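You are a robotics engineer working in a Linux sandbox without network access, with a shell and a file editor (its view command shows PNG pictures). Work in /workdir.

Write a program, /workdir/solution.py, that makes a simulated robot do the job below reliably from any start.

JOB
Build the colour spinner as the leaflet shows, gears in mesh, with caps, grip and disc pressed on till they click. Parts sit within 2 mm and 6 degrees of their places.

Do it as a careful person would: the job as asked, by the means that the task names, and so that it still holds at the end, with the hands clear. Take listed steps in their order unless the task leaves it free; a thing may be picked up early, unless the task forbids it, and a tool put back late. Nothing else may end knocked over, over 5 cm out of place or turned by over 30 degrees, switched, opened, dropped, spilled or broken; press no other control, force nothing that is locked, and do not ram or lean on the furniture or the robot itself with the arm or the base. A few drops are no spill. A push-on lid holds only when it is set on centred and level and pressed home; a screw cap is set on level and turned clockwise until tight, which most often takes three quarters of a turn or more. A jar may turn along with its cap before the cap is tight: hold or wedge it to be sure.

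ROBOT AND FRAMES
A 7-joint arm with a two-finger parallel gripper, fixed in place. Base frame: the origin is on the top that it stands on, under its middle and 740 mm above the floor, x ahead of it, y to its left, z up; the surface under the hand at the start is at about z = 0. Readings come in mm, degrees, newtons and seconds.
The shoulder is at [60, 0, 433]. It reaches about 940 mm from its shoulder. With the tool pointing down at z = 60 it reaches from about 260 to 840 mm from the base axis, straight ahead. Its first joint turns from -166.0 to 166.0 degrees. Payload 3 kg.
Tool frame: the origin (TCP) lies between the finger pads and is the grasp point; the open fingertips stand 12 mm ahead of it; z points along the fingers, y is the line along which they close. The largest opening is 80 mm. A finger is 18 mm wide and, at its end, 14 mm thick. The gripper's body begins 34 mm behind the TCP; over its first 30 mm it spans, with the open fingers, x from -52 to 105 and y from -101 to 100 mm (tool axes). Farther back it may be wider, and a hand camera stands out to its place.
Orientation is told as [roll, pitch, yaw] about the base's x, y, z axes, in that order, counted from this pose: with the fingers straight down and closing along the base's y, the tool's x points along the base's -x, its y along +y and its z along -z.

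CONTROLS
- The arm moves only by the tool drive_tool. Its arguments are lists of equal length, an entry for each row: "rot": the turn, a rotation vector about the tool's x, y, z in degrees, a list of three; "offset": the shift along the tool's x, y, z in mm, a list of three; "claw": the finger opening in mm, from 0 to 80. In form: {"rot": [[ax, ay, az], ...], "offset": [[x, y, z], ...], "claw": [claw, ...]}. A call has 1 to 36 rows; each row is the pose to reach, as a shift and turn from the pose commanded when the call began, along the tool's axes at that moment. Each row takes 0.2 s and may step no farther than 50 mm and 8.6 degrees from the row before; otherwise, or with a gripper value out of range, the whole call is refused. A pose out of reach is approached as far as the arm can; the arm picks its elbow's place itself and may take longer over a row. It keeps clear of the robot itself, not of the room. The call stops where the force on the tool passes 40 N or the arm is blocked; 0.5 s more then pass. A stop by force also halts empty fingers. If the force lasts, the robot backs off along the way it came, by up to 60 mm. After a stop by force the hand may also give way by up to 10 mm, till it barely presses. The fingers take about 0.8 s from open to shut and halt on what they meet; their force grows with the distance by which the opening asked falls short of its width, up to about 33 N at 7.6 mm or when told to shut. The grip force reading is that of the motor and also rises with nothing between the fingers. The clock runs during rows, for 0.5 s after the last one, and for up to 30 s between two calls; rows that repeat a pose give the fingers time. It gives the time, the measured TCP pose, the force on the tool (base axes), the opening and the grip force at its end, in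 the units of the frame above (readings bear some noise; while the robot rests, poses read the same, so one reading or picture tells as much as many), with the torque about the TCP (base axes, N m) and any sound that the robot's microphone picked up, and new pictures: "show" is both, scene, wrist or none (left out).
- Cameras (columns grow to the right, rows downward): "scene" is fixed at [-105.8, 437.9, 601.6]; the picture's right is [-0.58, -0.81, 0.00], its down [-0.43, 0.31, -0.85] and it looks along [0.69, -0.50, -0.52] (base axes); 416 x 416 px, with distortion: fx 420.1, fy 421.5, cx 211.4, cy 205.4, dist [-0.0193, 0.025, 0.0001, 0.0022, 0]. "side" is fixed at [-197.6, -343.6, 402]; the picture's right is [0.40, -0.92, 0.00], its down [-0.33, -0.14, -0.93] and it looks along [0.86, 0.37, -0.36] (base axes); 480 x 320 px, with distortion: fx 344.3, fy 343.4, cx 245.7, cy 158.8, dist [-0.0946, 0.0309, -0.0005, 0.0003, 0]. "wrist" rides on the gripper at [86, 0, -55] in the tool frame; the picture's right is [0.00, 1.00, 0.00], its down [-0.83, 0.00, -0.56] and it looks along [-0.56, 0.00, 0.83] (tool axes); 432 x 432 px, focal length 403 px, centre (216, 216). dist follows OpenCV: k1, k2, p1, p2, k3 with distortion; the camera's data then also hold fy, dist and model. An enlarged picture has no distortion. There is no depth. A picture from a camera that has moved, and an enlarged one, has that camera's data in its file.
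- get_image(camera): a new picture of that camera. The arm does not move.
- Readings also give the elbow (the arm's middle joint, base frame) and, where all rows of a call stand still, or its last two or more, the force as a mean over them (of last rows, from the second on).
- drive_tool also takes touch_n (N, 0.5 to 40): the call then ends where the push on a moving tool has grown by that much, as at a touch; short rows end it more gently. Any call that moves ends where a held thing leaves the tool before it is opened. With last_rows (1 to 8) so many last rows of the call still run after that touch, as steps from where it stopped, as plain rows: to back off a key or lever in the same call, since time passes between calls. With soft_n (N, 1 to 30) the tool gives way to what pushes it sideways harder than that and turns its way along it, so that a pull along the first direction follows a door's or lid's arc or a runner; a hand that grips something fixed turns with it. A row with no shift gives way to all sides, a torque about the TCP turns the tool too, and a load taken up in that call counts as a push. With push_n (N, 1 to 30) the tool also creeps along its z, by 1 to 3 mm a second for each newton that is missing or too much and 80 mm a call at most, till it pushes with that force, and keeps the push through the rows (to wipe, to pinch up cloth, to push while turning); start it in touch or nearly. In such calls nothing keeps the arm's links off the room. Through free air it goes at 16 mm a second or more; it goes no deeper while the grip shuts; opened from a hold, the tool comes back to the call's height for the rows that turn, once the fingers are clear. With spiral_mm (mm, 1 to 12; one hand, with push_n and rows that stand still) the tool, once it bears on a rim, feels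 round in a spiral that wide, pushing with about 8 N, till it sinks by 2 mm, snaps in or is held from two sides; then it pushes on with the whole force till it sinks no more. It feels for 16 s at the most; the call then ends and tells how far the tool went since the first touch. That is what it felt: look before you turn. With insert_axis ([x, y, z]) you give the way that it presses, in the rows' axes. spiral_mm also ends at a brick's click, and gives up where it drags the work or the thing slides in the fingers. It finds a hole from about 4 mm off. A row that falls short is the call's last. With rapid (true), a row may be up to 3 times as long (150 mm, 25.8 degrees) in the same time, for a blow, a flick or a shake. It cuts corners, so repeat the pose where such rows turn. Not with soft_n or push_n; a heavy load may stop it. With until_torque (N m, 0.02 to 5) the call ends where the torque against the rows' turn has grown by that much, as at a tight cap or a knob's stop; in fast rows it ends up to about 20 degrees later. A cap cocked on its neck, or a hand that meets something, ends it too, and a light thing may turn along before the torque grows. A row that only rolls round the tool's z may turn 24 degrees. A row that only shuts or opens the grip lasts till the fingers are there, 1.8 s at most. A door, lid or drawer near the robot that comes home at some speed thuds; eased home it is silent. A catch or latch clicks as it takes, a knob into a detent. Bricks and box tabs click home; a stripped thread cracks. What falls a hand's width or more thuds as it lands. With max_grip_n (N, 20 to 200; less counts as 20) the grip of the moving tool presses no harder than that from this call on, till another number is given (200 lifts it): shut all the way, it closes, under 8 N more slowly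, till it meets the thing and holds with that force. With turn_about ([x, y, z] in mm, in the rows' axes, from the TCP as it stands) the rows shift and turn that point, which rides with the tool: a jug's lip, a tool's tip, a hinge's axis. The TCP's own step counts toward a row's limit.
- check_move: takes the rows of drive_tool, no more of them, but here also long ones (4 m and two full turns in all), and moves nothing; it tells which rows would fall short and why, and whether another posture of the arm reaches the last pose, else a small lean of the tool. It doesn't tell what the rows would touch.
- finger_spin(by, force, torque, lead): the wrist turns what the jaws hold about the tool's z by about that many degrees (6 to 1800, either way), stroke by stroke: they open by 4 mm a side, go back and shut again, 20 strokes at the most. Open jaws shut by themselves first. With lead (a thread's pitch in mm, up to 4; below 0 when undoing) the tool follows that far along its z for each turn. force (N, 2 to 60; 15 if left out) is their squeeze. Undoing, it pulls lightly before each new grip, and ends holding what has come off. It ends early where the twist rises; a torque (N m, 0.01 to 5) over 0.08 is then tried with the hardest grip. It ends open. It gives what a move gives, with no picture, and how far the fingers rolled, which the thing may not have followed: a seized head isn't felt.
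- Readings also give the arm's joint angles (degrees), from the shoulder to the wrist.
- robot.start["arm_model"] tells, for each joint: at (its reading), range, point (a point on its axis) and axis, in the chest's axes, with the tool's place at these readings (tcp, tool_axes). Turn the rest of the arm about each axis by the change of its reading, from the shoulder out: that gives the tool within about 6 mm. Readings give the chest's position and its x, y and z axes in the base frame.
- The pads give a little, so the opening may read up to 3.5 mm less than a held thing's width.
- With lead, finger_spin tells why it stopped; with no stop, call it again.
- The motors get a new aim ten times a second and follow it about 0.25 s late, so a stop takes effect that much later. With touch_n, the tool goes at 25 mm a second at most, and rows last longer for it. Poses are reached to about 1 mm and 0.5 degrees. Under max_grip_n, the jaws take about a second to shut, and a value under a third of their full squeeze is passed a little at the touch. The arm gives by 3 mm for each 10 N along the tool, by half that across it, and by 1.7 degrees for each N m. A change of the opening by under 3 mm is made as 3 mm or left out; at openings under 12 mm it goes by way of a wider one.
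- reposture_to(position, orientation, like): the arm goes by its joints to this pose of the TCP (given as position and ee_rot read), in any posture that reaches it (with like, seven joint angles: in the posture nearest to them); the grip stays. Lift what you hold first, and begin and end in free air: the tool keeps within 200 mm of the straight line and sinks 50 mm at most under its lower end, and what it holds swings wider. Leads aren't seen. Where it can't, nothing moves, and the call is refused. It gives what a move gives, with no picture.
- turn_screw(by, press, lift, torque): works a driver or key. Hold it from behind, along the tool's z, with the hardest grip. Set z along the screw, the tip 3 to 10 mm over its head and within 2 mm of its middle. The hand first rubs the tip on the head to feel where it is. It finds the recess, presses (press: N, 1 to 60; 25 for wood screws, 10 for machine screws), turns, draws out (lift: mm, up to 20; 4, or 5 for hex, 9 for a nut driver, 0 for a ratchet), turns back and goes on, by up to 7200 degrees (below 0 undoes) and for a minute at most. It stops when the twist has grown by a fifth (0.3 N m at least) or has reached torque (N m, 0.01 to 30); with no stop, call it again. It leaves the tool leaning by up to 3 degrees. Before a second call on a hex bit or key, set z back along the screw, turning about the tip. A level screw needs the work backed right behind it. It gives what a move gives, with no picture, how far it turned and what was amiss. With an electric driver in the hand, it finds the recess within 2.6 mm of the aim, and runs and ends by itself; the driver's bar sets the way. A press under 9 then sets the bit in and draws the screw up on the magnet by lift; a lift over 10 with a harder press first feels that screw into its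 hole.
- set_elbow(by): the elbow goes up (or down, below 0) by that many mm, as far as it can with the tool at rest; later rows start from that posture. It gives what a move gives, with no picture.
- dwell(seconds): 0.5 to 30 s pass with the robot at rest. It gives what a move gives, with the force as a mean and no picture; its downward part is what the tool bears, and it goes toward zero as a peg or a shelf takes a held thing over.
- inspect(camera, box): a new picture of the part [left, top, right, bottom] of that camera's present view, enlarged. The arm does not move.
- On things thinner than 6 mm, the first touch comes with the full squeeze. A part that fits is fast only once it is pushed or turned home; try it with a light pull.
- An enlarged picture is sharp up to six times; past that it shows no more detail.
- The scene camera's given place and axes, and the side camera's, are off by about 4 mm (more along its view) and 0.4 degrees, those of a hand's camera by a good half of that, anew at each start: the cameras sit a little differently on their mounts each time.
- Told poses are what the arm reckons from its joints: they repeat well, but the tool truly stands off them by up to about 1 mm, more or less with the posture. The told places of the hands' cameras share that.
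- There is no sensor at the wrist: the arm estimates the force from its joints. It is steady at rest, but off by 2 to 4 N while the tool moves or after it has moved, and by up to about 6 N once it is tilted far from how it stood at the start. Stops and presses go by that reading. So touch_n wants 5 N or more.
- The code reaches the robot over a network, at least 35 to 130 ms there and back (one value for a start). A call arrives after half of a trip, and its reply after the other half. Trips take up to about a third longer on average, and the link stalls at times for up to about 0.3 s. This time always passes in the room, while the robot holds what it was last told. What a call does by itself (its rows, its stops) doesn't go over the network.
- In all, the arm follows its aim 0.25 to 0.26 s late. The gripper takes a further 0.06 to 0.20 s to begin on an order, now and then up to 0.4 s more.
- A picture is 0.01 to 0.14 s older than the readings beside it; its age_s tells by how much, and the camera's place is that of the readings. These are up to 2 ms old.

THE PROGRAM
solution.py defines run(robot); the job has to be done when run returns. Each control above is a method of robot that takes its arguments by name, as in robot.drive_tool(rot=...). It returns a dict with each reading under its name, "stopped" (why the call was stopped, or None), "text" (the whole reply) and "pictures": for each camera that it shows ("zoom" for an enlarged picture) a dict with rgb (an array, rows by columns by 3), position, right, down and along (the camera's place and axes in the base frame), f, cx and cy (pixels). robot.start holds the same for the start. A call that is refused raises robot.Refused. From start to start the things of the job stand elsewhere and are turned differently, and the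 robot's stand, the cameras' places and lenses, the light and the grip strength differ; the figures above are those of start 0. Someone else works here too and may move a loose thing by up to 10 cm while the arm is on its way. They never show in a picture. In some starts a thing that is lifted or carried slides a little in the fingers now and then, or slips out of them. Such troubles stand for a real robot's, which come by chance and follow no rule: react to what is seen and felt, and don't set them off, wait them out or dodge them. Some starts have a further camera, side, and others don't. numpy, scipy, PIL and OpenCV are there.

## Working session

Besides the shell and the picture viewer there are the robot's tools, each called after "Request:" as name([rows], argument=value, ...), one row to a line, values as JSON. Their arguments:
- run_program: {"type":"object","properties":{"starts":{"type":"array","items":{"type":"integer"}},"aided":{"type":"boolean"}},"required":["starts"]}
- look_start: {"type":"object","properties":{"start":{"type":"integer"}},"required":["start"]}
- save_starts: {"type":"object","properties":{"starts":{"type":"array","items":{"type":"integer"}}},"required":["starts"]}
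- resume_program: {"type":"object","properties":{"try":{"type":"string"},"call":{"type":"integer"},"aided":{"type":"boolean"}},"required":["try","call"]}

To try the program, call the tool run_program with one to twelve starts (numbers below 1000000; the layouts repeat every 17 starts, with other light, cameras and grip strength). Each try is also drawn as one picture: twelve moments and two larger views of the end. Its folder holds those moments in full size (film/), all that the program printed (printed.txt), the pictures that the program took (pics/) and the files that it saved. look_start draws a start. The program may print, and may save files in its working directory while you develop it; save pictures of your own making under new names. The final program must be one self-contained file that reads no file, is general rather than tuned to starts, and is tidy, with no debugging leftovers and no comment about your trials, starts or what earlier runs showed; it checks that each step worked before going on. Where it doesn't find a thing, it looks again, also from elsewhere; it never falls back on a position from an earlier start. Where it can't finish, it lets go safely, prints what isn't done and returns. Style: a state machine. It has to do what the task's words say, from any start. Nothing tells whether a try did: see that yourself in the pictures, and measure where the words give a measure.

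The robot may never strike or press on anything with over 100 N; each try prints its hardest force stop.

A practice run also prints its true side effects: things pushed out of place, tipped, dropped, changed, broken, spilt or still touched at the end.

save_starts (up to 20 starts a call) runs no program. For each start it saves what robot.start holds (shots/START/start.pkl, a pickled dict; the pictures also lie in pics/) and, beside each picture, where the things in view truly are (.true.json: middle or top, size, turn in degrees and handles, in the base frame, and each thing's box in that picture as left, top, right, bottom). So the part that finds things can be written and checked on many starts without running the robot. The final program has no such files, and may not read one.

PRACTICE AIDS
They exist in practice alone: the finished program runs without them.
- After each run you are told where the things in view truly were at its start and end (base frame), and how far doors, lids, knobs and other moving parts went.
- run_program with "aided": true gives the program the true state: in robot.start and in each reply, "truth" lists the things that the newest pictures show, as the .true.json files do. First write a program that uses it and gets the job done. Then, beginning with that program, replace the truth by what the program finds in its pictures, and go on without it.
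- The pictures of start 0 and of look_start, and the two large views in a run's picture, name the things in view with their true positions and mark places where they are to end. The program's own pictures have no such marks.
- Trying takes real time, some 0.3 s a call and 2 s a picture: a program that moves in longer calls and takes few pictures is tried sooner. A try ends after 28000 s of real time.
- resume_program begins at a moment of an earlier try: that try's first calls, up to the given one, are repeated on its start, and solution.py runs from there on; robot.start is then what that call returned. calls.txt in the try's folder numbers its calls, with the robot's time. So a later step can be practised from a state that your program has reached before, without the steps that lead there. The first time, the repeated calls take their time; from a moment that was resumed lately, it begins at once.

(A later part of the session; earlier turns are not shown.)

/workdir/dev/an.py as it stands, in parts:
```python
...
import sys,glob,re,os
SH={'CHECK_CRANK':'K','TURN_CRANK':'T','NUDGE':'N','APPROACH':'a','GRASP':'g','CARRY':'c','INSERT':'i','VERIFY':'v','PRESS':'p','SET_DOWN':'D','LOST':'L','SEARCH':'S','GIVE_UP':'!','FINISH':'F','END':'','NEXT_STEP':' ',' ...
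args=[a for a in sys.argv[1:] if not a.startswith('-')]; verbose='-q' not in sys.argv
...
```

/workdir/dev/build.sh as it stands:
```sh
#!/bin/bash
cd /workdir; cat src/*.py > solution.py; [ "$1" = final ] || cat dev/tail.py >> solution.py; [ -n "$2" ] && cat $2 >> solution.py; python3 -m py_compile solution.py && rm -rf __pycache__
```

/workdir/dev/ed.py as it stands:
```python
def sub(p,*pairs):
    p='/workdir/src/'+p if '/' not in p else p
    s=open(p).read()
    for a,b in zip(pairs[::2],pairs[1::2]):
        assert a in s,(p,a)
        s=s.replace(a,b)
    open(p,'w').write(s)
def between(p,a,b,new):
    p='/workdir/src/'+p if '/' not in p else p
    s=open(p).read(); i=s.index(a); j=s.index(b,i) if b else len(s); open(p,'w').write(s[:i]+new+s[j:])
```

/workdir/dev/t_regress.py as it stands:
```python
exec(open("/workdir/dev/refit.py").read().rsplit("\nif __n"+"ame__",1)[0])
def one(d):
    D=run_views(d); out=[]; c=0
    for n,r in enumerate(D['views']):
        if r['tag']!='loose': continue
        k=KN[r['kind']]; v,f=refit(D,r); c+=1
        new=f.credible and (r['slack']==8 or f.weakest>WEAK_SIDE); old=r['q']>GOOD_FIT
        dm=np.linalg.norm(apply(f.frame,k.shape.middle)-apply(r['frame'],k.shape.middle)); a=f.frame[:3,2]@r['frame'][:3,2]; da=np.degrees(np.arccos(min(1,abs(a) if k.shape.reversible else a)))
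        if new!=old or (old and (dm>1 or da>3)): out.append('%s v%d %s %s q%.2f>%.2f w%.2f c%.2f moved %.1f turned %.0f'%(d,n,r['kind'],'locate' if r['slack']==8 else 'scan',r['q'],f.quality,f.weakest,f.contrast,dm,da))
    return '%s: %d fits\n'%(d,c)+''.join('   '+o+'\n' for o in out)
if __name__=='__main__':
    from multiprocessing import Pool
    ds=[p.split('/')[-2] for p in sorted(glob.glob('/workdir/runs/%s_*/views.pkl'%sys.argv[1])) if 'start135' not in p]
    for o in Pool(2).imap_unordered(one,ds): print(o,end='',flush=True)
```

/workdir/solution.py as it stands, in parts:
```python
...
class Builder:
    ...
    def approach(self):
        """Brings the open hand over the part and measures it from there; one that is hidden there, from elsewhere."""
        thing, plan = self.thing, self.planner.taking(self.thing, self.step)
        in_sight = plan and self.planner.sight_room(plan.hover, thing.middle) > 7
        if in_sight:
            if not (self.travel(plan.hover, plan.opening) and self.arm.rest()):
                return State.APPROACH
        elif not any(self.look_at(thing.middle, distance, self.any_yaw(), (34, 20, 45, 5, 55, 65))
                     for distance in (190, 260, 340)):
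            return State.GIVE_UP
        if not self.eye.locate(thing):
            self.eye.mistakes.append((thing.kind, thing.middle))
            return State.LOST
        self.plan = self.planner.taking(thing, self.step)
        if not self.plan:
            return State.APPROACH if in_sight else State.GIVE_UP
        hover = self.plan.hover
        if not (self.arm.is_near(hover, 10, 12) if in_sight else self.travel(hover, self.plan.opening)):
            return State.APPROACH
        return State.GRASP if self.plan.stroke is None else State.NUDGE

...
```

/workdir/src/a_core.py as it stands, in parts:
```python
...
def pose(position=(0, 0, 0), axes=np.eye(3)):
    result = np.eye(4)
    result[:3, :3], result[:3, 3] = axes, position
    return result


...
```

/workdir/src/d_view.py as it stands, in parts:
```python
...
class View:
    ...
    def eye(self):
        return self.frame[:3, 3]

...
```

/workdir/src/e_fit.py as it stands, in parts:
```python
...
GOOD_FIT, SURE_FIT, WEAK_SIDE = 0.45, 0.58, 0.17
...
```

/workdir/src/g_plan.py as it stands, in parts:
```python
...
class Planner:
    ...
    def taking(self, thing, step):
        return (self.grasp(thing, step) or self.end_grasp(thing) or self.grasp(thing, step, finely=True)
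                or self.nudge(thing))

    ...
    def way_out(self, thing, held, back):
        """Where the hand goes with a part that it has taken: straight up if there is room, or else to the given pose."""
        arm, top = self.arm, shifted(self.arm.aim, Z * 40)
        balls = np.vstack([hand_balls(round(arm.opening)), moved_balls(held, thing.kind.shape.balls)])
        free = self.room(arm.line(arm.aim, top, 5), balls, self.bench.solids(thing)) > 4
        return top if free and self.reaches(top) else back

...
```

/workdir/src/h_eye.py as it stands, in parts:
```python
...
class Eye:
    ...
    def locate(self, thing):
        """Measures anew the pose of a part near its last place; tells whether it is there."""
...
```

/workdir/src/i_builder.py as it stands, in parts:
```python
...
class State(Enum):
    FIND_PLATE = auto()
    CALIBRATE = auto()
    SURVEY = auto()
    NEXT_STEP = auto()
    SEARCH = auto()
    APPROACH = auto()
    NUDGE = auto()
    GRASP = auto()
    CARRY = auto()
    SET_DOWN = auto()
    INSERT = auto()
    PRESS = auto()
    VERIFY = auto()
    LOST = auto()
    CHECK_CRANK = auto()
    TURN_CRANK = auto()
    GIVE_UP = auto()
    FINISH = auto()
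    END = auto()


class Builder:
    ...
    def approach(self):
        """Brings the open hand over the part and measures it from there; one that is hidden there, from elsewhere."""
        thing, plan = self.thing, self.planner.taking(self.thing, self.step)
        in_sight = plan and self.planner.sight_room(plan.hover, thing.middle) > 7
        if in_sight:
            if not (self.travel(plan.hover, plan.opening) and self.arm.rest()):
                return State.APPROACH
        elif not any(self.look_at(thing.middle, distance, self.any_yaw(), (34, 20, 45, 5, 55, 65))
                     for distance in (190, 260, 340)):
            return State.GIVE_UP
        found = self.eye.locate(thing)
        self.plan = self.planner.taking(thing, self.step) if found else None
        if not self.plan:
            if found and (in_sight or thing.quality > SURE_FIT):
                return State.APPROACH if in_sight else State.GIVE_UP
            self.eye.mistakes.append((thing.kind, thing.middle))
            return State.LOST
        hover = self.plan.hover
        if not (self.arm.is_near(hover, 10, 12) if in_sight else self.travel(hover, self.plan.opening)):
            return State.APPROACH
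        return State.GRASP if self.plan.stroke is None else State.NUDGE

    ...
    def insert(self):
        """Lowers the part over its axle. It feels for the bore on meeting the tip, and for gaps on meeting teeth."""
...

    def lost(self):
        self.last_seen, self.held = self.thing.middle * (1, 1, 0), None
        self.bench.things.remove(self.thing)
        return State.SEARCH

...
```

```bash
cd /workdir && cat > /tmp/e49b.py <<'EOF'
import sys; sys.path.insert(0,'/workdir/dev')
from ed import *
sub('src/i_builder.py','''        found = self.eye.locate(thing)
        self.plan = self.planner.taking(thing, self.step) if found else None
        if not self.plan:
            if found and (in_sight or thing.quality > SURE_FIT):
                return State.APPROACH if in_sight else State.GIVE_UP
            self.eye.mistakes.append((thing.kind, thing.middle))
            return State.LOST
''','''        if not self.eye.locate(thing):
            return State.NOT_THERE
        self.plan = self.planner.taking(thing, self.step)
        if not self.plan and in_sight:
            return State.APPROACH
        if not self.plan:
            return State.GIVE_UP if thing.quality > SURE_FIT else State.NOT_THERE
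''','''    LOST = auto()
''','''    NOT_THERE = auto()
    LOST = auto()
''','''    def lost(self):
''','''    def not_there(self):
        """The part has been moved, or something else was taken for it."""
        self.eye.mistakes.append((self.thing.kind, self.thing.middle))
        return State.LOST

    def lost(self):
''')
sub('src/g_plan.py','''"""Where the hand goes with a part that it has taken: straight up if there is room, or else to the given pose."""''','''"""Where the hand goes with a part that it has taken: straight up if there is room, or else back."""''')
sub('dev/an.py',"'LOST':'L',","'LOST':'L','NOT_THERE':'n',")
EOF
python3 /tmp/e49b.py && dev/build.sh && awk 'length>120' src/*.py; time timeout 560 python3 dev/t_regress.py 029
```

```text
029_start128: 26 fits
029_start129: 29 fits
029_start130: 29 fits
029_start131: 34 fits
   029_start131 v17 short spacer locate q0.52>0.34 w0.16 c-0.02 moved 9.1 turned 6
   029_start131 v18 short spacer locate q0.55>0.45 w0.21 c-0.01 moved 1.3 turned 7
029_start132: 28 fits
029_start133: 32 fits
   029_start133 v5 crank grip scan q0.56>0.66 w0.06 c0.39 moved 11.9 turned 18
029_start137: 26 fits
029_start134: 33 fits
029_start138: 30 fits
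029_start139: 35 fits
029_start140: 34 fits
real	3m1.672s
user	5m47.391s
sys	0m1.852s
```

Request:
run_program(starts=[187,189,190,191,192,193,194,195,196,197,198,199])

```text
start 187: the program ran to its end; ended at 597 s after 444 calls; force stops 0; side effects: none; picture: runs/049_start187/film.png
truly, at the start (base frame, mm): gear plate middle [495.0, -60.0, 46.0], turned -180.0 degrees; tall pinion middle [465.0, -159.0, 26.0], turned 90.0 degrees; short spacer middle [780.0, 120.0, 5.0], turned 114.0 degrees; medium spacer middle [286.0, 20.0, 22.0], turned -90.0 degrees; long spacer middle [654.0, -10.0, 27.0], turned -87.0 degrees; double gear middle [787.0, -46.0, 22.0], turned 115.0 degrees; double gear middle [235.0, -70.0, 22.0], turned -180.0 degrees; crank gear middle [335.0, -70.0, 25.0], turned -180.0 degrees; axle cap middle [673.0, 107.0, 7.0], turned 12.0 degrees; axle cap middle [489.0, 65.0, 19.0], turned -26.0 degrees; axle cap middle [215.0, -129.0, 7.0], turned -85.0 degrees; crank grip middle [439.0, 59.0, 20.0], turned -178.0 degrees; colour disc middle [605.0, 38.0, 18.0], turned -180.0 degrees; colour spinner leaflet middle [411.0, -306.0, 133.0], turned 176.0 degrees; gear project board middle [495.0, -20.0, 10.0], turned -180.0 degrees
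truly, at the end (base frame, mm): gear plate middle [495.0, -60.0, 46.0], turned 180.0 degrees; tall pinion middle [547.0, -60.0, 48.0], turned 90.0 degrees; short spacer middle [512.0, -60.0, 27.0], turned 180.0 degrees; medium spacer middle [478.0, -60.0, 32.0], turned -23.0 degrees; long spacer middle [443.0, -60.0, 37.0], turned -15.0 degrees; double gear middle [512.0, -60.0, 42.0], turned 112.0 degrees; double gear middle [478.0, -60.0, 52.0], turned 179.0 degrees; crank gear middle [443.0, -60.0, 65.0], turned 179.0 degrees; axle cap middle [478.0, -60.0, 68.0], turned 29.0 degrees; axle cap middle [512.0, -60.0, 58.0], turned -2.0 degrees; axle cap middle [443.0, -60.0, 78.0], turned -85.0 degrees; crank grip middle [425.0, -60.0, 75.0], turned 22.0 degrees; colour disc middle [547.0, -60.0, 72.0], turned -179.0 degrees; gear project board middle [495.0, -20.0, 10.0], turned -180.0 degrees; colour spinner leaflet middle [411.0, -306.0, 133.0], turned 176.0 degrees
The colour spinner is built.

start 189: the program ran to its end; ended at 564 s after 450 calls; force stops 0; side effects: none; picture: runs/049_start189/film.png
truly, at the start (base frame, mm): gear plate middle [392.0, 308.0, 46.0], turned -135.0 degrees; tall pinion middle [494.0, 378.0, 38.0], turned -132.0 degrees; short spacer middle [453.0, 544.0, 17.0], turned 32.0 degrees; medium spacer middle [213.0, 196.0, 22.0], turned -68.0 degrees; long spacer middle [472.0, 627.0, 15.0], turned 14.0 degrees; double gear middle [528.0, 475.0, 22.0], turned 56.0 degrees; double gear middle [216.0, 117.0, 22.0], turned -135.0 degrees; crank gear middle [287.0, 82.0, 19.0], turned -147.0 degrees; axle cap middle [435.0, 592.0, 7.0], turned 40.0 degrees; axle cap middle [337.0, 428.0, 19.0], turned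 -171.0 degrees; axle cap middle [139.0, 226.0, 19.0], turned 140.0 degrees; crank grip middle [307.0, 239.0, 19.0], turned -32.0 degrees; colour disc middle [401.0, 455.0, 18.0], turned -135.0 degrees; colour spinner leaflet middle [571.0, 74.0, 133.0], turned -132.0 degrees; orange t-shirt middle [274.0, -204.0, 32.0], its own corners (two of the hem, then the upper outer ends) [[215.0, -152.0, 1.0], [272.0, -196.0, 1.0], [239.0, -309.0, 1.0], [289.0, -111.0, 1.0]], the middle of its top edge [317.0, -279.0, 5.0], 20% lying open; gear project board middle [364.0, 336.0, 10.0], turned -135.0 degrees
truly, at the end (base frame, mm): gear plate middle [393.0, 308.0, 46.0], turned -135.0 degrees; tall pinion middle [429.0, 345.0, 48.0], turned -174.0 degrees; short spacer middle [405.0, 320.0, 27.0], turned 99.0 degrees; medium spacer middle [380.0, 296.0, 32.0], turned -37.0 degrees; long spacer middle [356.0, 271.0, 37.0], turned 87.0 degrees; double gear middle [405.0, 320.0, 42.0], turned 94.0 degrees; double gear middle [380.0, 296.0, 52.0], turned -129.0 degrees; crank gear middle [356.0, 271.0, 65.0], turned -136.0 degrees; axle cap middle [356.0, 271.0, 78.0], turned 77.0 degrees; axle cap middle [405.0, 320.0, 58.0], turned -147.0 degrees; axle cap middle [381.0, 296.0, 68.0], turned 139.0 degrees; crank grip middle [343.0, 259.0, 75.0], turned -1.0 degrees; colour disc middle [429.0, 345.0, 72.0], turned -135.0 degrees; gear project board middle [364.0, 336.0, 10.0], turned -135.0 degrees; colour spinner leaflet middle [571.0, 74.0, 133.0], turned -132.0 degrees
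The colour spinner is built.

start 190: the program ran to its end; ended at 623 s after 473 calls; force stops 0; side effects: none; picture: runs/049_start190/film.png
truly, at the start (base frame, mm): gear plate middle [343.0, -357.0, 46.0], turned 135.0 degrees; tall pinion middle [409.0, -265.0, 38.0], turned 50.0 degrees; short spacer middle [607.0, -439.0, 17.0], turned -96.0 degrees; medium spacer middle [194.0, -227.0, 22.0], turned 90.0 degrees; long spacer middle [509.0, -472.0, 27.0], turned 61.0 degrees; double gear middle [545.0, -561.0, 22.0], turned -173.0 degrees; double gear middle [152.0, -180.0, 22.0], turned 135.0 degrees; crank gear middle [106.0, -252.0, 13.0], turned 109.0 degrees; axle cap middle [660.0, -436.0, 7.0], turned -21.0 degrees; axle cap middle [186.0, -365.0, 7.0], turned -43.0 degrees; axle cap middle [262.0, -24.0, 7.0], turned 170.0 degrees; crank grip middle [260.0, -289.0, 20.0], turned -99.0 degrees; colour disc middle [490.0, -366.0, 18.0], turned 135.0 degrees; colour spinner leaflet middle [216.0, -604.0, 133.0], turned 135.0 degrees; gear project board middle [371.0, -329.0, 10.0], turned 135.0 degrees
truly, at the end (base frame, mm): gear plate middle [343.0, -358.0, 46.0], turned 135.0 degrees; tall pinion middle [380.0, -394.0, 48.0], turned 55.0 degrees; medium spacer middle [330.0, -345.0, 32.0], turned 150.0 degrees; long spacer middle [306.0, -321.0, 37.0], turned 121.0 degrees; double gear middle [355.0, -370.0, 42.0], turned -176.0 degrees; double gear middle [331.0, -346.0, 52.0], turned 130.0 degrees; crank gear middle [306.0, -321.0, 65.0], turned 137.0 degrees; axle cap middle [331.0, -345.0, 68.0], turned -3.0 degrees; axle cap middle [355.0, -370.0, 58.0], turned -19.0 degrees; axle cap middle [306.0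, -321.0, 78.0], turned 164.0 degrees; crank grip middle [293.0, -309.0, 75.0], turned 100.0 degrees; colour disc middle [380.0, -394.0, 72.0], turned 135.0 degrees; gear project board middle [371.0, -329.0, 10.0], turned 135.0 degrees; colour spinner leaflet middle [216.0, -604.0, 133.0], turned 135.0 degrees
The colour spinner is built.

start 191: the program ran to its end; ended at 951 s after 607 calls; force stops 0; side effects: none; picture: runs/049_start191/film.png
truly, at the start (base frame, mm): gear plate middle [390.0, 308.0, 46.0], turned -135.0 degrees; tall pinion middle [307.0, 368.0, 38.0], turned 89.0 degrees; short spacer middle [479.0, 442.0, 17.0], turned 138.0 degrees; medium spacer middle [217.0, 193.0, 22.0], turned -38.0 degrees; long spacer middle [458.0, 549.0, 27.0], turned -92.0 degrees; double gear middle [542.0, 497.0, 22.0], turned -107.0 degrees; double gear middle [212.0, 118.0, 22.0], turned -135.0 degrees; crank gear middle [287.0, 144.0, 25.0], turned 36.0 degrees; axle cap middle [492.0, 567.0, 19.0], turned 69.0 degrees; axle cap middle [513.0, 401.0, 19.0], turned 50.0 degrees; axle cap middle [101.0, 231.0, 7.0], turned -135.0 degrees; crank grip middle [544.0, 309.0, 8.0], turned 162.0 degrees; colour disc middle [399.0, 455.0, 18.0], turned -135.0 degrees; colour spinner leaflet middle [599.0, 108.0, 133.0], turned -138.0 degrees; gear project board middle [362.0, 336.0, 10.0], turned -135.0 degrees
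truly, at the end (base frame, mm): gear plate middle [390.0, 308.0, 46.0], turned -135.0 degrees; tall pinion middle [427.0, 344.0, 48.0], turned 96.0 degrees; short spacer middle [402.0, 320.0, 27.0], turned -175.0 degrees; medium spacer middle [378.0, 296.0, 32.0], turned -44.0 degrees; long spacer middle [353.0, 272.0, 37.0], turned -32.0 degrees; double gear middle [402.0, 320.0, 42.0], turned -84.0 degrees; double gear middle [378.0, 295.0, 52.0], turned -109.0 degrees; crank gear middle [353.0, 272.0, 65.0], turned -131.0 degrees; axle cap middle [378.0, 296.0, 68.0], turned 69.0 degrees; axle cap middle [402.0, 320.0, 58.0], turned 44.0 degrees; axle cap middle [353.0, 271.0, 78.0], turned 116.0 degrees; crank grip middle [341.0, 258.0, 75.0], turned 63.0 degrees; colour disc middle [427.0, 344.0, 72.0], turned -135.0 degrees; gear project board middle [362.0, 336.0, 10.0], turned -135.0 degrees; colour spinner leaflet middle [599.0, 108.0, 133.0], turned -138.0 degrees
The colour spinner is built.

start 192: the program ran to its end; ended at 584 s after 468 calls; force stops 0; side effects: none; picture: runs/049_start192/film.png
truly, at the start (base frame, mm): gear plate middle [495.0, -60.0, 46.0], turned -180.0 degrees; tall pinion middle [646.0, -142.0, 26.0], turned 55.0 degrees; short spacer middle [740.0, 115.0, 5.0], turned -105.0 degrees; medium spacer middle [270.0, 0.0, 22.0], turned -52.0 degrees; long spacer middle [695.0, 105.0, 15.0], turned 75.0 degrees; double gear middle [729.0, -10.0, 22.0], turned 157.0 degrees; double gear middle [235.0, -70.0, 22.0], turned -180.0 degrees; crank gear middle [326.0, -113.0, 25.0], turned 130.0 degrees; axle cap middle [660.0, 41.0, 19.0], turned -165.0 degrees; axle cap middle [553.0, 55.0, 19.0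], turned 30.0 degrees; axle cap middle [212.0, 65.0, 19.0], turned 92.0 degrees; crank grip middle [385.0, -9.0, 20.0], turned 95.0 degrees; colour disc middle [605.0, 38.0, 18.0], turned -180.0 degrees; gear project board middle [495.0, -20.0, 10.0], turned -180.0 degrees
truly, at the end (base frame, mm): gear plate middle [492.0, -62.0, 46.0], turned 179.0 degrees; tall pinion middle [543.0, -63.0, 48.0], turned 53.0 degrees; medium spacer middle [474.0, -61.0, 32.0], turned -15.0 degrees; long spacer middle [440.0, -61.0, 37.0], turned 133.0 degrees; double gear middle [509.0, -62.0, 42.0], turned 171.0 degrees; double gear middle [474.0, -61.0, 52.0], turned -177.0 degrees; crank gear middle [440.0, -61.0, 65.0], turned 178.0 degrees; axle cap middle [474.0, -61.0, 68.0], turned -166.0 degrees; axle cap middle [509.0, -62.0, 58.0], turned 46.0 degrees; axle cap middle [440.0, -61.0, 78.0], turned 91.0 degrees; crank grip middle [422.0, -60.0, 75.0], turned 164.0 degrees; colour disc middle [543.0, -63.0, 72.0], turned 179.0 degrees; gear project board middle [495.0, -20.0, 10.0], turned -180.0 degrees; colour spinner leaflet middle [531.0, -337.0, 133.0], turned -172.0 degrees
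The colour spinner is built.

start 193: the program ran to its end; ended at 554 s after 447 calls; force stops 0; side effects: none; picture: runs/049_start193/film.png
truly, at the start (base frame, mm): gear plate middle [495.0, -60.0, 46.0], turned -180.0 degrees; tall pinion middle [631.0, -100.0, 38.0], turned 59.0 degrees; short spacer middle [712.0, 117.0, 5.0], turned -158.0 degrees; medium spacer middle [308.0, -17.0, 22.0], turned -64.0 degrees; long spacer middle [668.0, 74.0, 27.0], turned 113.0 degrees; double gear middle [782.0, -45.0, 22.0], turned 138.0 degrees; double gear middle [235.0, -70.0, 22.0], turned -180.0 degrees; crank gear middle [288.0, -162.0, 13.0], turned 41.0 degrees; axle cap middle [657.0, 111.0, 7.0], turned -106.0 degrees; axle cap middle [380.0, 6.0, 19.0], turned 6.0 degrees; axle cap middle [249.0, 2.0, 19.0], turned 46.0 degrees; crank grip middle [466.0, 58.0, 20.0], turned -82.0 degrees; colour disc middle [605.0, 38.0, 18.0], turned -180.0 degrees; gear project board middle [495.0, -20.0, 10.0], turned -180.0 degrees
truly, at the end (base frame, mm): gear plate middle [495.0, -60.0, 46.0], turned 180.0 degrees; tall pinion middle [547.0, -60.0, 48.0], turned 59.0 degrees; medium spacer middle [478.0, -60.0, 32.0], turned -4.0 degrees; long spacer middle [444.0, -60.0, 37.0], turned -176.0 degrees; double gear middle [512.0, -60.0, 42.0], turned 171.0 degrees; double gear middle [478.0, -60.0, 52.0], turned -177.0 degrees; crank gear middle [444.0, -60.0, 65.0], turned -180.0 degrees; axle cap middle [478.0, -60.0, 68.0], turned -89.0 degrees; axle cap middle [513.0, -60.0, 58.0], turned 29.0 degrees; axle cap middle [444.0, -60.0, 78.0], turned 64.0 degrees; crank grip middle [426.0, -60.0, 75.0], turned -167.0 degrees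; colour disc middle [547.0, -60.0, 72.0], turned -180.0 degrees; gear project board middle [495.0, -20.0, 10.0], turned -180.0 degrees; colour spinner leaflet middle [598.0, -344.0, 133.0], turned -178.0 degrees
The colour spinner is built.

start 194: the program ran to its end; ended at 545 s after 436 calls; force stops 0; side effects: none; picture: runs/049_start194/film.png
truly, at the start (base frame, mm): gear plate middle [428.0, 272.0, 46.0], turned -135.0 degrees; tall pinion middle [605.0, 312.0, 26.0], turned -168.0 degrees; short spacer middle [523.0, 579.0, 5.0], turned 145.0 degrees; medium spacer middle [251.0, 176.0, 22.0], turned 167.0 degrees; long spacer middle [481.0, 552.0, 15.0], turned 65.0 degrees; double gear middle [608.0, 508.0, 22.0], turned 172.0 degrees; double gear middle [251.0, 81.0, 22.0], turned -135.0 degrees; crank gear middle [346.0, 115.0, 25.0], turned -19.0 degrees; axle cap middle [532.0, 443.0, 19.0], turned -70.0 degrees; axle cap middle [420.0, 135.0, 7.0], turned 84.0 degrees; axle cap middle [198.0, 132.0, 19.0], turned -150.0 degrees; crank grip middle [247.0, 245.0, 20.0], turned 174.0 degrees; colour disc middle [436.0, 419.0, 18.0], turned -135.0 degrees
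truly, at the end (base frame, mm): gear plate middle [427.0, 272.0, 46.0], turned -135.0 degrees; tall pinion middle [464.0, 309.0, 48.0], turned 145.0 degrees; short spacer middle [440.0, 284.0, 27.0], turned -133.0 degrees; long spacer middle [391.0, 235.0, 37.0], turned 126.0 degrees; double gear middle [440.0, 284.0, 42.0], turned -159.0 degrees; double gear middle [415.0, 260.0, 52.0], turned -128.0 degrees; crank gear middle [391.0, 235.0, 65.0], turned -135.0 degrees; axle cap middle [415.0, 260.0, 68.0], turned -53.0 degrees; axle cap middle [440.0, 284.0, 58.0], turned 107.0 degrees; axle cap middle [391.0, 235.0, 78.0], turned -125.0 degrees; crank grip middle [378.0, 223.0, 75.0], turned 32.0 degrees; colour disc middle [464.0, 309.0, 72.0], turned -135.0 degrees; gear project board middle [400.0, 301.0, 10.0], turned -135.0 degrees; colour spinner leaflet middle [692.0, 127.0, 133.0], turned -145.0 degrees
The colour spinner is built.

start 195: the program ran to its end; ended at 543 s after 437 calls; force stops 0; side effects: none; picture: runs/049_start195/film.png
truly, at the start (base frame, mm): gear plate middle [495.0, -60.0, 46.0], turned -180.0 degrees; tall pinion middle [624.0, -62.0, 38.0], turned 74.0 degrees; short spacer middle [770.0, 113.0, 5.0], turned -19.0 degrees; medium spacer middle [305.0, 7.0, 22.0], turned 81.0 degrees; long spacer middle [679.0, 108.0, 15.0], turned 14.0 degrees; double gear middle [728.0, -36.0, 22.0], turned -105.0 degrees; double gear middle [235.0, -70.0, 22.0], turned -180.0 degrees; crank gear middle [301.0, -157.0, 13.0], turned 162.0 degrees; axle cap middle [774.0, 54.0, 19.0], turned 104.0 degrees; axle cap middle [444.0, 37.0, 19.0], turned -30.0 degrees; axle cap middle [229.0, -136.0, 7.0],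 turned 106.0 degrees; crank grip middle [633.0, -150.0, 8.0], turned -31.0 degrees; colour disc middle [605.0, 38.0, 18.0], turned -180.0 degrees; gear project board middle [495.0, -20.0, 10.0], turned -180.0 degrees; colour spinner leaflet middle [506.0, -351.0, 133.0], turned 169.0 degrees
truly, at the end (base frame, mm): gear plate middle [495.0, -60.0, 46.0], turned -180.0 degrees; tall pinion middle [547.0, -60.0, 48.0], turned 74.0 degrees; short spacer middle [513.0, -60.0, 27.0], turned 46.0 degrees; medium spacer middle [478.0, -60.0, 32.0], turned 147.0 degrees; long spacer middle [444.0, -60.0, 37.0], turned 86.0 degrees; double gear middle [513.0, -60.0, 42.0], turned -76.0 degrees; double gear middle [478.0, -60.0, 52.0], turned 179.0 degrees; crank gear middle [444.0, -60.0, 65.0], turned -177.0 degrees; axle cap middle [444.0, -60.0, 78.0], turned 152.0 degrees; axle cap middle [513.0, -60.0, 58.0], turned -6.0 degrees; axle cap middle [478.0, -60.0, 68.0], turned 130.0 degrees; crank grip middle [426.0, -61.0, 75.0], turned 20.0 degrees; colour disc middle [547.0, -60.0, 72.0], turned 180.0 degrees; gear project board middle [495.0, -20.0, 10.0], turned -180.0 degrees; colour spinner leaflet middle [506.0, -351.0, 133.0], turned 169.0 degrees
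The colour spinner is built.

start 196: the program ran to its end; ended at 599 s after 471 calls; force stops 0; side effects: none; picture: runs/049_start196/film.png
truly, at the start (base frame, mm): gear plate middle [392.0, 308.0, 46.0], turned -135.0 degrees; tall pinion middle [522.0, 369.0, 38.0], turned -77.0 degrees; short spacer middle [380.0, 526.0, 5.0], turned 40.0 degrees; medium spacer middle [207.0, 244.0, 22.0], turned -140.0 degrees; long spacer middle [532.0, 533.0, 27.0], turned 175.0 degrees; double gear middle [563.0, 458.0, 22.0], turned 77.0 degrees; double gear middle [216.0, 117.0, 22.0], turned -135.0 degrees; crank gear middle [320.0, 87.0, 13.0], turned -134.0 degrees; axle cap middle [462.0, 619.0, 7.0], turned 65.0 degrees; axle cap middle [340.0, 428.0, 19.0], turned -43.0 degrees; axle cap middle [231.0, 62.0, 19.0], turned 159.0 degrees; crank grip middle [229.0, 307.0, 20.0], turned -69.0 degrees; colour disc middle [401.0, 455.0, 18.0], turned -135.0 degrees; colour spinner leaflet middle [639.0, 191.0, 133.0], turned -131.0 degrees; gear project board middle [364.0, 336.0, 10.0], turned -135.0 degrees
truly, at the end (base frame, mm): gear plate middle [391.0, 307.0, 46.0], turned -135.0 degrees; tall pinion middle [428.0, 344.0, 48.0], turned -96.0 degrees; short spacer middle [403.0, 320.0, 27.0], turned 106.0 degrees; medium spacer middle [379.0, 295.0, 32.0], turned -97.0 degrees; long spacer middle [355.0, 271.0, 37.0], turned -126.0 degrees; double gear middle [404.0, 320.0, 42.0], turned 90.0 degrees; double gear middle [379.0, 295.0, 52.0], turned -127.0 degrees; crank gear middle [355.0, 271.0, 65.0], turned -138.0 degrees; axle cap middle [355.0, 271.0, 78.0], turned 107.0 degrees; axle cap middle [403.0, 320.0, 58.0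], turned -12.0 degrees; axle cap middle [379.0, 295.0, 68.0], turned -165.0 degrees; crank grip middle [341.0, 259.0, 75.0], turned 30.0 degrees; colour disc middle [428.0, 344.0, 72.0], turned -135.0 degrees; gear project board middle [364.0, 336.0, 10.0], turned -135.0 degrees; colour spinner leaflet middle [639.0, 191.0, 133.0], turned -131.0 degrees
The colour spinner is built.

start 197: the program ran to its end; ended at 634 s after 494 calls; force stops 1, the hardest at 40 N; side effects: none; picture: runs/049_start197/film.png
truly, at the start (base frame, mm): gear plate middle [495.0, -110.0, 46.0], turned -180.0 degrees; tall pinion middle [628.0, -235.0, 11.0], turned 177.0 degrees; short spacer middle [690.0, 8.0, 17.0], turned -167.0 degrees; medium spacer middle [273.0, -20.0, 22.0], turned -166.0 degrees; long spacer middle [767.0, -10.0, 27.0], turned 44.0 degrees; double gear middle [755.0, -120.0, 22.0], turned -180.0 degrees; double gear middle [235.0, -120.0, 22.0], turned -180.0 degrees; crank gear middle [253.0, -206.0, 13.0], turned -112.0 degrees; axle cap middle [702.0, -54.0, 19.0], turned 56.0 degrees; axle cap middle [653.0, -109.0, 19.0], turned -139.0 degrees; axle cap middle [244.0, 56.0, 7.0], turned 29.0 degrees; crank grip middle [489.0, 13.0, 20.0], turned 132.0 degrees; colour disc middle [605.0, -12.0, 18.0], turned -180.0 degrees; colour spinner leaflet middle [559.0, -403.0, 133.0], turned 163.0 degrees; gear project board middle [495.0, -70.0, 10.0], turned -180.0 degrees
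truly, at the end (base frame, mm): gear plate middle [495.0, -110.0, 46.0], turned -180.0 degrees; tall pinion middle [547.0, -110.0, 48.0], turned 161.0 degrees; short spacer middle [513.0, -110.0, 27.0], turned -115.0 degrees; medium spacer middle [478.0, -110.0, 32.0], turned 152.0 degrees; long spacer middle [444.0, -110.0, 37.0], turned 116.0 degrees; double gear middle [513.0, -110.0, 42.0], turned -155.0 degrees; double gear middle [478.0, -110.0, 52.0], turned -178.0 degrees; crank gear middle [444.0, -110.0, 65.0], turned -178.0 degrees; axle cap middle [478.0, -110.0, 68.0], turned 74.0 degrees; axle cap middle [513.0, -110.0, 58.0], turned -114.0 degrees; axle cap middle [444.0, -110.0, 78.0], turned 63.0 degrees; crank grip middle [426.0, -110.0, 75.0], turned -163.0 degrees; colour disc middle [547.0, -110.0, 72.0], turned -180.0 degrees; gear project board middle [495.0, -70.0, 10.0], turned -180.0 degrees; colour spinner leaflet middle [559.0, -403.0, 133.0], turned 163.0 degrees
The colour spinner is built.

start 198: the program ran to its end; ended at 589 s after 460 calls; force stops 1, the hardest at 40 N; side effects: none; picture: runs/049_start198/film.png
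truly, at the start (base frame, mm): gear plate middle [343.0, -357.0, 46.0], turned 135.0 degrees; tall pinion middle [333.0, -223.0, 38.0], turned -35.0 degrees; short spacer middle [578.0, -428.0, 17.0], turned -18.0 degrees; medium spacer middle [247.0, -214.0, 22.0], turned 6.0 degrees; long spacer middle [491.0, -467.0, 27.0], turned 51.0 degrees; double gear middle [577.0, -543.0, 22.0], turned 136.0 degrees; double gear middle [152.0, -180.0, 22.0], turned 135.0 degrees; crank gear middle [161.0, -271.0, 22.0], turned 49.0 degrees; axle cap middle [652.0, -457.0, 7.0], turned 53.0 degrees; axle cap middle [259.0, -256.0, 19.0], turned -152.0 degrees; axle cap middle [192.0, -104.0, 19.0], turned -171.0 degrees; crank grip middle [374.0, -255.0, 19.0], turned -69.0 degrees; colour disc middle [490.0, -366.0, 18.0], turned 135.0 degrees; colour spinner leaflet middle [240.0, -619.0, 133.0], turned 147.0 degrees; gear project board middle [371.0, -329.0, 10.0], turned 135.0 degrees
truly, at the end (base frame, mm): gear plate middle [343.0, -357.0, 46.0], turned 135.0 degrees; tall pinion middle [379.0, -393.0, 48.0], turned -34.0 degrees; short spacer middle [355.0, -369.0, 27.0], turned 48.0 degrees; medium spacer middle [330.0, -344.0, 32.0], turned 48.0 degrees; long spacer middle [306.0, -320.0, 37.0], turned 122.0 degrees; double gear middle [355.0, -369.0, 42.0], turned 160.0 degrees; double gear middle [330.0, -345.0, 52.0], turned 139.0 degrees; crank gear middle [306.0, -320.0, 65.0], turned 132.0 degrees; axle cap middle [306.0, -320.0, 78.0], turned 131.0 degrees; axle cap middle [355.0, -369.0, 58.0], turned -152.0 degrees; axle cap middle [330.0, -344.0, 68.0], turned 158.0 degrees; crank grip middle [294.0, -307.0, 75.0], turned -59.0 degrees; colour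 disc middle [379.0, -393.0, 72.0], turned 135.0 degrees; gear project board middle [371.0, -329.0, 10.0], turned 135.0 degrees; colour spinner leaflet middle [240.0, -619.0, 133.0], turned 147.0 degrees
The colour spinner is built.

start 199: the program ran to its end; ended at 577 s after 432 calls; force stops 0; side effects: none; picture: runs/049_start199/film.png
truly, at the start (base frame, mm): gear plate middle [495.0, -60.0, 46.0], turned -180.0 degrees; tall pinion middle [620.0, -148.0, 26.0], turned -42.0 degrees; short spacer middle [651.0, 111.0, 5.0], turned 141.0 degrees; medium spacer middle [280.0, 23.0, 22.0], turned 12.0 degrees; long spacer middle [662.0, 50.0, 27.0], turned -66.0 degrees; double gear middle [760.0, -26.0, 22.0], turned -43.0 degrees; double gear middle [235.0, -70.0, 22.0], turned -180.0 degrees; crank gear middle [271.0, -161.0, 13.0], turned 97.0 degrees; axle cap middle [698.0, 111.0, 7.0], turned 121.0 degrees; axle cap middle [382.0, -77.0, 19.0], turned 69.0 degrees; axle cap middle [231.0, 74.0, 19.0], turned -151.0 degrees; crank grip middle [493.0, 46.0, 20.0], turned -79.0 degrees; colour disc middle [605.0, 38.0, 18.0], turned -180.0 degrees; gear project board middle [495.0, -20.0, 10.0], turned -180.0 degrees
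truly, at the end (base frame, mm): gear plate middle [493.0, -61.0, 46.0], turned 179.0 degrees; tall pinion middle [545.0, -62.0, 48.0], turned -41.0 degrees; short spacer middle [510.0, -62.0, 27.0], turned -154.0 degrees; medium spacer middle [475.0, -61.0, 32.0], turned -35.0 degrees; long spacer middle [441.0, -61.0, 37.0], turned -7.0 degrees; double gear middle [510.0, -62.0, 42.0], turned -13.0 degrees; double gear middle [475.0, -61.0, 52.0], turned -176.0 degrees; crank gear middle [441.0, -61.0, 65.0], turned 177.0 degrees; axle cap middle [475.0, -61.0, 68.0], turned 138.0 degrees; axle cap middle [510.0, -62.0, 58.0], turned 69.0 degrees; axle cap middle [441.0, -61.0, 78.0], turned -152.0 degrees; crank grip middle [423.0, -60.0, 75.0], turned -163.0 degrees; colour disc middle [545.0, -62.0, 72.0], turned -180.0 degrees; gear project board middle [495.0, -20.0, 10.0], turned -180.0 degrees; colour spinner leaflet middle [516.0, -328.0, 133.0], turned -178.0 degrees
The colour spinner is built.
```

```bash
cd /workdir && python3 dev/an.py 49 | cut -c1-200
```

```text
049_start197 #494 t634 cpu114 fku_agcDagcD.anLS_..agcciv_...:::agcDagcD::KF
    tall pinionA| v14 held tall pinion q0.39 moved [-1. -0. 0.5] turned [ 0. -0.4 -0.1] 1.0s
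    tall pinionA| v18 held tall pinion q0.36 moved [-0. -0. 0.5] turned [-0.1 -0.3 -0. ] 0.8s
    crank gripr| #449 {push_n: 30.0} t585 [425.0, -110.3, 77.8] F [-0.8, -0.1, -0.1] op 14.1 heard: snap | stopped in row 4: the force on the tool passed its limit at 
    colour discn| v83 held colour disc q0.42 moved [ 0. 0. -0.1] turned [-0.1 -0. 0. ] 0.4s
049_start193 #447 t554 cpu103 ku_anLS_.......:::aagcD::KTKF
    tall pinionA| v15 held tall pinion q0.49 moved [ 0.1 -0.1 -0.1] turned [-0. -0.2 0. ] 0.9s
    yellow gearC| v35 held yellow gear q0.47 moved [ 0.1 -0.1 0.3] turned [-0. 0.3 -0. ] 1.1s
049_start196 #471 t599 cpu107 ku_.....anLS_..:::agcLS_agcDagcD::KF
    tall pinionA| v14 held tall pinion q0.45 moved [-0.1 -0.2 0.5] turned [-0.2 -0.3 -0. ] 1.0s
    crank gripr| #359 {} t449 [242.3, 297.4, 131.1] F [-1.2, -1.0, 1.4] op 0.0 heard: thud | stopped in row 17: the held thing left the tool; the commanded pose is now
    colour discn| v78 held colour disc q0.41 moved [-0.1 -0.2 -0.4] turned [-0.5 -0.1 0. ] 0.4s
    colour discn| #453 {push_n: 10, spiral_mm: 4} t583 [427.9, 343.4, 81.8] F [-2.8, 0.7, 2.6] op 51.1 the tool went since the first touch: [-1.5, -1.5, -4.2] | stopped
049_start187 #444 t597 cpu122 fku_....a...:::agcDagcD::KF
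    colour discn| v80 held colour disc q0.41 moved [-0.4 0.3 0.2] turned [ 0.3 -0.2 0. ] 0.4s
049_start192 #468 t584 cpu110 fku_.......::agcD:agccDagcD::KF
    tall pinionA| v14 held tall pinion q0.45 moved [ 0.2 -0.1 0.7] turned [-0. -0.2 -0. ] 0.9s
    crank gripr| v66 held crank grip q0.63 moved [ 2.7 -0.2 -1.6] turned [0.1 1.9 0.4] 0.3s
    colour discn| #451 {push_n: 10, spiral_mm: 4} t570 [542.9, -63.0, 81.7] F [0.1, -0.9, 3.7] op 51.2 the tool went since the first touch: [-4.8, -2.5, -4.5] | stopped
    colour discn| plate moved 3.20 1.77 -0.65deg
049_start195 #437 t543 cpu96 ku_.......:::agcDagcD::KF
    tall pinionA| v14 held tall pinion q0.39 moved [0.1 0.2 0.6] turned [-0.3 -0. 0. ] 1.0s
049_start194 #436 t545 cpu100 fku_anLS_.......:::agcD::KF
    tall pinionA| v16 held tall pinion q0.34 moved [-0.3 0.1 0.2] turned [ 0.2 -0.2 -0. ] 1.0s
    short spacerB| v21 held short spacer q0.72 moved [-0.4 0.2 3.5] turned [0. 0.3 0. ] 0.4s
    crank gripr| v66 held crank grip q0.44 moved [0.2 0.2 0.2] turned [-0.1 0. -0.1] 0.3s
    colour discn| v73 held colour disc q0.42 moved [ 0.2 0.2 -0.4] turned [ 0.1 -0.2 -0. ] 0.3s
049_start191 #607 t951 cpu289 kuS_...a....::aNaaNaNanLS_aNanLS_aaNaagcDagcD:agcDagcD::KF
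    tall pinionA| v15 held tall pinion q0.49 moved [-0.2 0. 0. ] turned [ 0.1 -0.3 -0. ] 0.8s
    axle capD| #362 {touch_n: 8} t482 [87.1, 238.7, 17.0] F [1.0, -0.6, -1.3] op 0.0 stopped in row 11: touch
    axle capD| #376 {touch_n: 8} t518 [96.0, 244.8, 17.1] F [-1.1, -1.7, -1.1] op 0.0 stopped in row 10: touch
    axle capD| #427 {touch_n: 8} t672 [135.9, 281.2, 17.7] F [0.5, 0.0, -1.5] op 0.0 stopped in row 10: touch
    axle capD| v75 held axle cap q0.76 moved [-3. 0. 5.4] turned [ 0. 21.6 0. ] 0.4s
    axle capD| #492 {push_n: 10, spiral_mm: 4} t800 [354.7, 270.2, 85.8] F [0.1, 0.1, -1.4] op 12.7 the tool went since the first touch: [-1.5, -0.6, -6.7] | heard: 
    crank gripr| v84 held crank grip q0.48 moved [ 1. -0.1 0.1] turned [-0.2 2.1 -0.3] 0.4s
049_start189 #450 t564 cpu99 fku_.......:::agcDagcD::KF
    colour discn| v72 held colour disc q0.42 moved [-0.4 -0.1 0.3] turned [-0. -0.2 0. ] 0.3s
049_start190 #473 t623 cpu124 ku_anLS_.......:::agcDagcLS_agcD::KF
    tall pinionA| v24 held tall pinion q0.44 moved [0.1 0.1 0.3] turned [0. 1.8 0. ] 0.9s
    short spacerB| v29 held short spacer q0.67 moved [-0.5 0. 3. ] turned [0.1 0.6 0. ] 0.4s
    crank gearD| v54 held crank gear q0.48 moved [-0.5 -0.1 1.7] turned [-0.6 0.5 -0.1] 1.1s
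    crank gripr| #383 {} t512 [376.8, -293.2, 116.3] F [-0.3, 0.0, 0.1] op 0.0 stopped in row 8: the held thing left the tool; the commanded pose is now the measured o
    colour discn| v85 held colour disc q0.45 moved [-0.8 0.1 -0.2] turned [-0.2 -0.2 0. ] 0.4s
049_start199 #432 t576 cpu105 ku_anLS_....a...:::agcD::KF
    colour discn| v74 held colour disc q0.45 moved [-0.4 -0. 0.4] turned [-0.2 -0. -0. ] 0.3s
    colour discn| #414 {push_n: 10, spiral_mm: 4} t558 [543.9, -60.9, 82.3] F [-0.9, 0.3, 1.2] op 51.1 the tool went since the first touch: [-4.1, -2.1, -4.2] | stopped
    colour discn| plate moved 2.72 1.56 -0.55deg
049_start198 #460 t589 cpu103 fku_.......:agcD::agcDagcD::KF
    tall pinionA| v16 held tall pinion q0.37 moved [-0.4 -0. -0.2] turned [-0.1 -0.6 -0. ] 0.9s
    colour discn| v77 held colour disc q0.38 moved [-0. 0. 0.4] turned [-0.1 -0.5 -0. ] 0.4s
    colour discn| #446 {} t578 [379.3, -393.5, 79.2] F [-0.9, 1.3, -0.2] op 51.1 heard: snap | stopped in row 1: the force on the tool passed its limit at 40 N (the rea
```

```bash
cd /workdir && for s in 192 199 196; do echo == $s; awk '/APPROACH.*colour disc/{p=1} p' runs/049_start$s/log.txt | cut -c1-330 | head -24; done; grep -l "spiral" runs/04[0-9]*/log.txt | wc -l; grep -c "" /dev/null; for f in runs/04[0-9]*/log.txt; do awk -v f=$f '/> APPROACH/{s=$6" "$7} /spiral/{print f, s}' $f; done | sed 's/runs.//;s/.log.txt//' | tr '\n' ';'
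```

```text
== 192
> APPROACH #431 t539 cpu107 colour disc on the tall pinion
   plan grasp [604.8  38.8  26.8] y-70 p-0 r0 c3 0.7s
   v75 loose colour disc q0.78 [-110.1  -98.4   11.8] tilt0.1 spin179.0  0.4s
   plan grasp [604.8  38.8  26.6] y-70 p0 r0 c3 0.7s
> GRASP #435 t543 cpu109 
   #437 drive {'touch_n': 8} t548 [604.9, 38.8, 26.6] F [-0.7, -2.4, 1.2] op 66.0 
> CARRY #440 t552 cpu109 
   plan fitting [545.8 -59.3  80.8] y-70 p0 r0 c0 0.0s
   v76 held colour disc q0.62 moved [-0.1 -0.1  0.2] turned [-0.3 -0.3 -0. ]  0.3s
   plate moved -0.25 0.38 0.00deg
   v78 sight tall pinion q0.62 True
   plan fitting [546.2 -59.6  81. ] y-70 p0 r-0 c0 0.0s
> INSERT #445 t555 cpu109 
   #449 drive {'touch_n': 16.0} t560 [547.2, -60.2, 85.9] F [-2.2, 0.2, 4.7] op 51.2 stopped in row 4: touch
   #450 drive {'touch_n': 16.0} t561 [547.4, -60.3, 86.0] F [-1.1, -1.9, 2.2] op 51.2 stopped in row 3: touch
   #451 drive {'push_n': 10, 'spiral_mm': 4} t570 [542.9, -63.0, 81.7] F [0.1, -0.9, 3.7] op 51.2 the tool went since the first touch: [-4.8, -2.5, -4.5] | stopped in row 10: it sank and bears again, or is held from two sides; the commanded pose is now the measured one
   #452 drive {'touch_n': 16.0} t570 [543.1, -63.1, 81.5] F [-0.5, -0.8, 8.0] op 51.2 
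> PRESS #452 t570 cpu109 
   #453 drive {'push_n': 30.0} t573 [543.6, -62.9, 79.3] F [-8.7, -1.8, 28.9] op 51.0 heard: snap
> VERIFY #457 t577 cpu109 
   plate moved 3.20 1.77 -0.65deg
   v79 upright colour disc q0.74 [-51.4   0.3  65.5] tilt0.5 spin179.9  0.2s
> NEXT_STEP #462 t579 cpu110 
> CHECK_CRANK #462 t579 cpu110 
== 199
> APPROACH #393 t524 cpu102 colour disc on the tall pinion
   plan grasp [605.4  38.6  27. ] y-70 p-0 r0 c4 0.8s
   #394 set_e {'by': 150} t526 [481.5, -10.9, 141.7] F [-1.5, 0.2, 0.4] op 79.2 out of reach, approached as far as the arm can: row 1
   v73 loose colour disc q0.80 [-109.9  -98.3   11.8] tilt0.1 spin178.6  0.4s
   plan grasp [604.9  38.9  26.9] y-70 p0 r0 c3 0.8s
> GRASP #398 t529 cpu104 
   #400 drive {'touch_n': 8} t535 [605.6, 39.1, 27.1] F [-2.7, 1.7, -0.1] op 66.3 
> CARRY #403 t538 cpu104 
   plan fitting [546.8 -59.5  81.1] y-70 p0 r-0 c0 0.0s
   v74 held colour disc q0.45 moved [-0.4 -0.   0.4] turned [-0.2 -0.  -0. ]  0.3s
   plate moved -0.08 -0.21 -0.00deg
   v76 sight tall pinion q0.64 True
   plan fitting [546.8 -58.8  81.5] y-70 p0 r-0 c0 0.0s
> INSERT #408 t542 cpu105 
   #412 drive {'touch_n': 16.0} t547 [547.6, -58.8, 86.6] F [-2.9, 1.1, 1.0] op 51.1 stopped in row 4: touch
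   #413 drive {'touch_n': 16.0} t548 [547.7, -58.9, 86.7] F [-2.3, 1.1, 1.4] op 51.1 stopped in row 3: touch
   #414 drive {'push_n': 10, 'spiral_mm': 4} t558 [543.9, -60.9, 82.3] F [-0.9, 0.3, 1.2] op 51.1 the tool went since the first touch: [-4.1, -2.1, -4.2] | stopped in row 10: it sank and bears again, or is held from two sides; the commanded pose is now the measured one
   #415 drive {'touch_n': 16.0} t559 [544.3, -60.9, 82.2] F [-1.3, 1.5, 6.0] op 51.1 
> PRESS #415 t559 cpu105 
   #416 drive {'push_n': 30.0} t562 [544.6, -61.3, 79.6] F [-7.6, 4.3, 29.9] op 51.1 heard: snap
> VERIFY #420 t567 cpu105 
   plate moved 2.72 1.56 -0.55deg
   v77 upright colour disc q0.75 [-51.7   0.   65.8] tilt0.3 spin179.1  0.2s
> NEXT_STEP #425 t569 cpu105 
== 196
> APPROACH #432 t549 cpu103 colour disc on the tall pinion
   plan grasp [401.3 455.4  27.2] y-25 p-0 r0 c3 0.9s
   #433 set_e {'by': 150} t552 [348.2, 332.0, 141.6] F [-1.7, 0.0, 1.2] op 79.4 out of reach, approached as far as the arm can: row 1
   v77 loose colour disc q0.80 [-110.1  -98.    11.8] tilt0.1 spin134.1  0.5s
   plan grasp [401.6 454.6  27.1] y-25 p0 r-0 c3 0.9s
> GRASP #437 t555 cpu106 
   #439 drive {'touch_n': 8} t560 [401.1, 455.0, 27.7] F [-1.8, -0.1, 2.2] op 66.5 
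> CARRY #442 t564 cpu106 
   plan fitting [429.4 343.9  81.2] y-25 p-0 r-0 c0 0.0s
   v78 held colour disc q0.41 moved [-0.1 -0.2 -0.4] turned [-0.5 -0.1  0. ]  0.4s
   plate moved -0.13 -0.52 -0.00deg
   v80 sight tall pinion q0.63 True
   plan fitting [429.2 344.6  80.8] y-25 p0 r-1 c0 0.0s
> INSERT #447 t567 cpu106 
   #451 drive {'touch_n': 16.0} t572 [429.0, 345.0, 85.8] F [-1.5, -0.2, 3.0] op 51.1 stopped in row 4: touch
   #452 drive {'touch_n': 16.0} t573 [429.3, 345.1, 85.9] F [-1.2, -0.8, 3.8] op 51.1 stopped in row 3: touch
   #453 drive {'push_n': 10, 'spiral_mm': 4} t583 [427.9, 343.4, 81.8] F [-2.8, 0.7, 2.6] op 51.1 the tool went since the first touch: [-1.5, -1.5, -4.2] | stopped in row 10: it sank and bears again, or is held from two sides; the commanded pose is now the measured one
   #454 drive {'touch_n': 16.0} t584 [428.3, 343.8, 81.5] F [-5.3, -1.2, 7.1] op 51.1 
> PRESS #454 t584 cpu106 
   #455 drive {'push_n': 30.0} t586 [428.5, 344.1, 79.1] F [-11.5, -4.8, 29.8] op 51.1 heard: snap
> VERIFY #459 t591 cpu106 
   plate moved 1.06 -0.59 0.02deg
   v81 upright colour disc q0.76 [-51.2   0.4  65.5] tilt0.6 spin134.2  0.2s
> NEXT_STEP #464 t593 cpu107 
13
0
046_start155 colour disc;046_start166 colour disc;046_start169 blue gear;046_start174 axle cap;046_start174 colour disc;046_start175 colour disc;048_start177 colour disc;048_start179 colour disc;048_start181 colour disc;048_start185 colour disc;049_start191 axle cap;049_start192 colour disc;049_start196 colour disc;049_start199 colour disc;
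```

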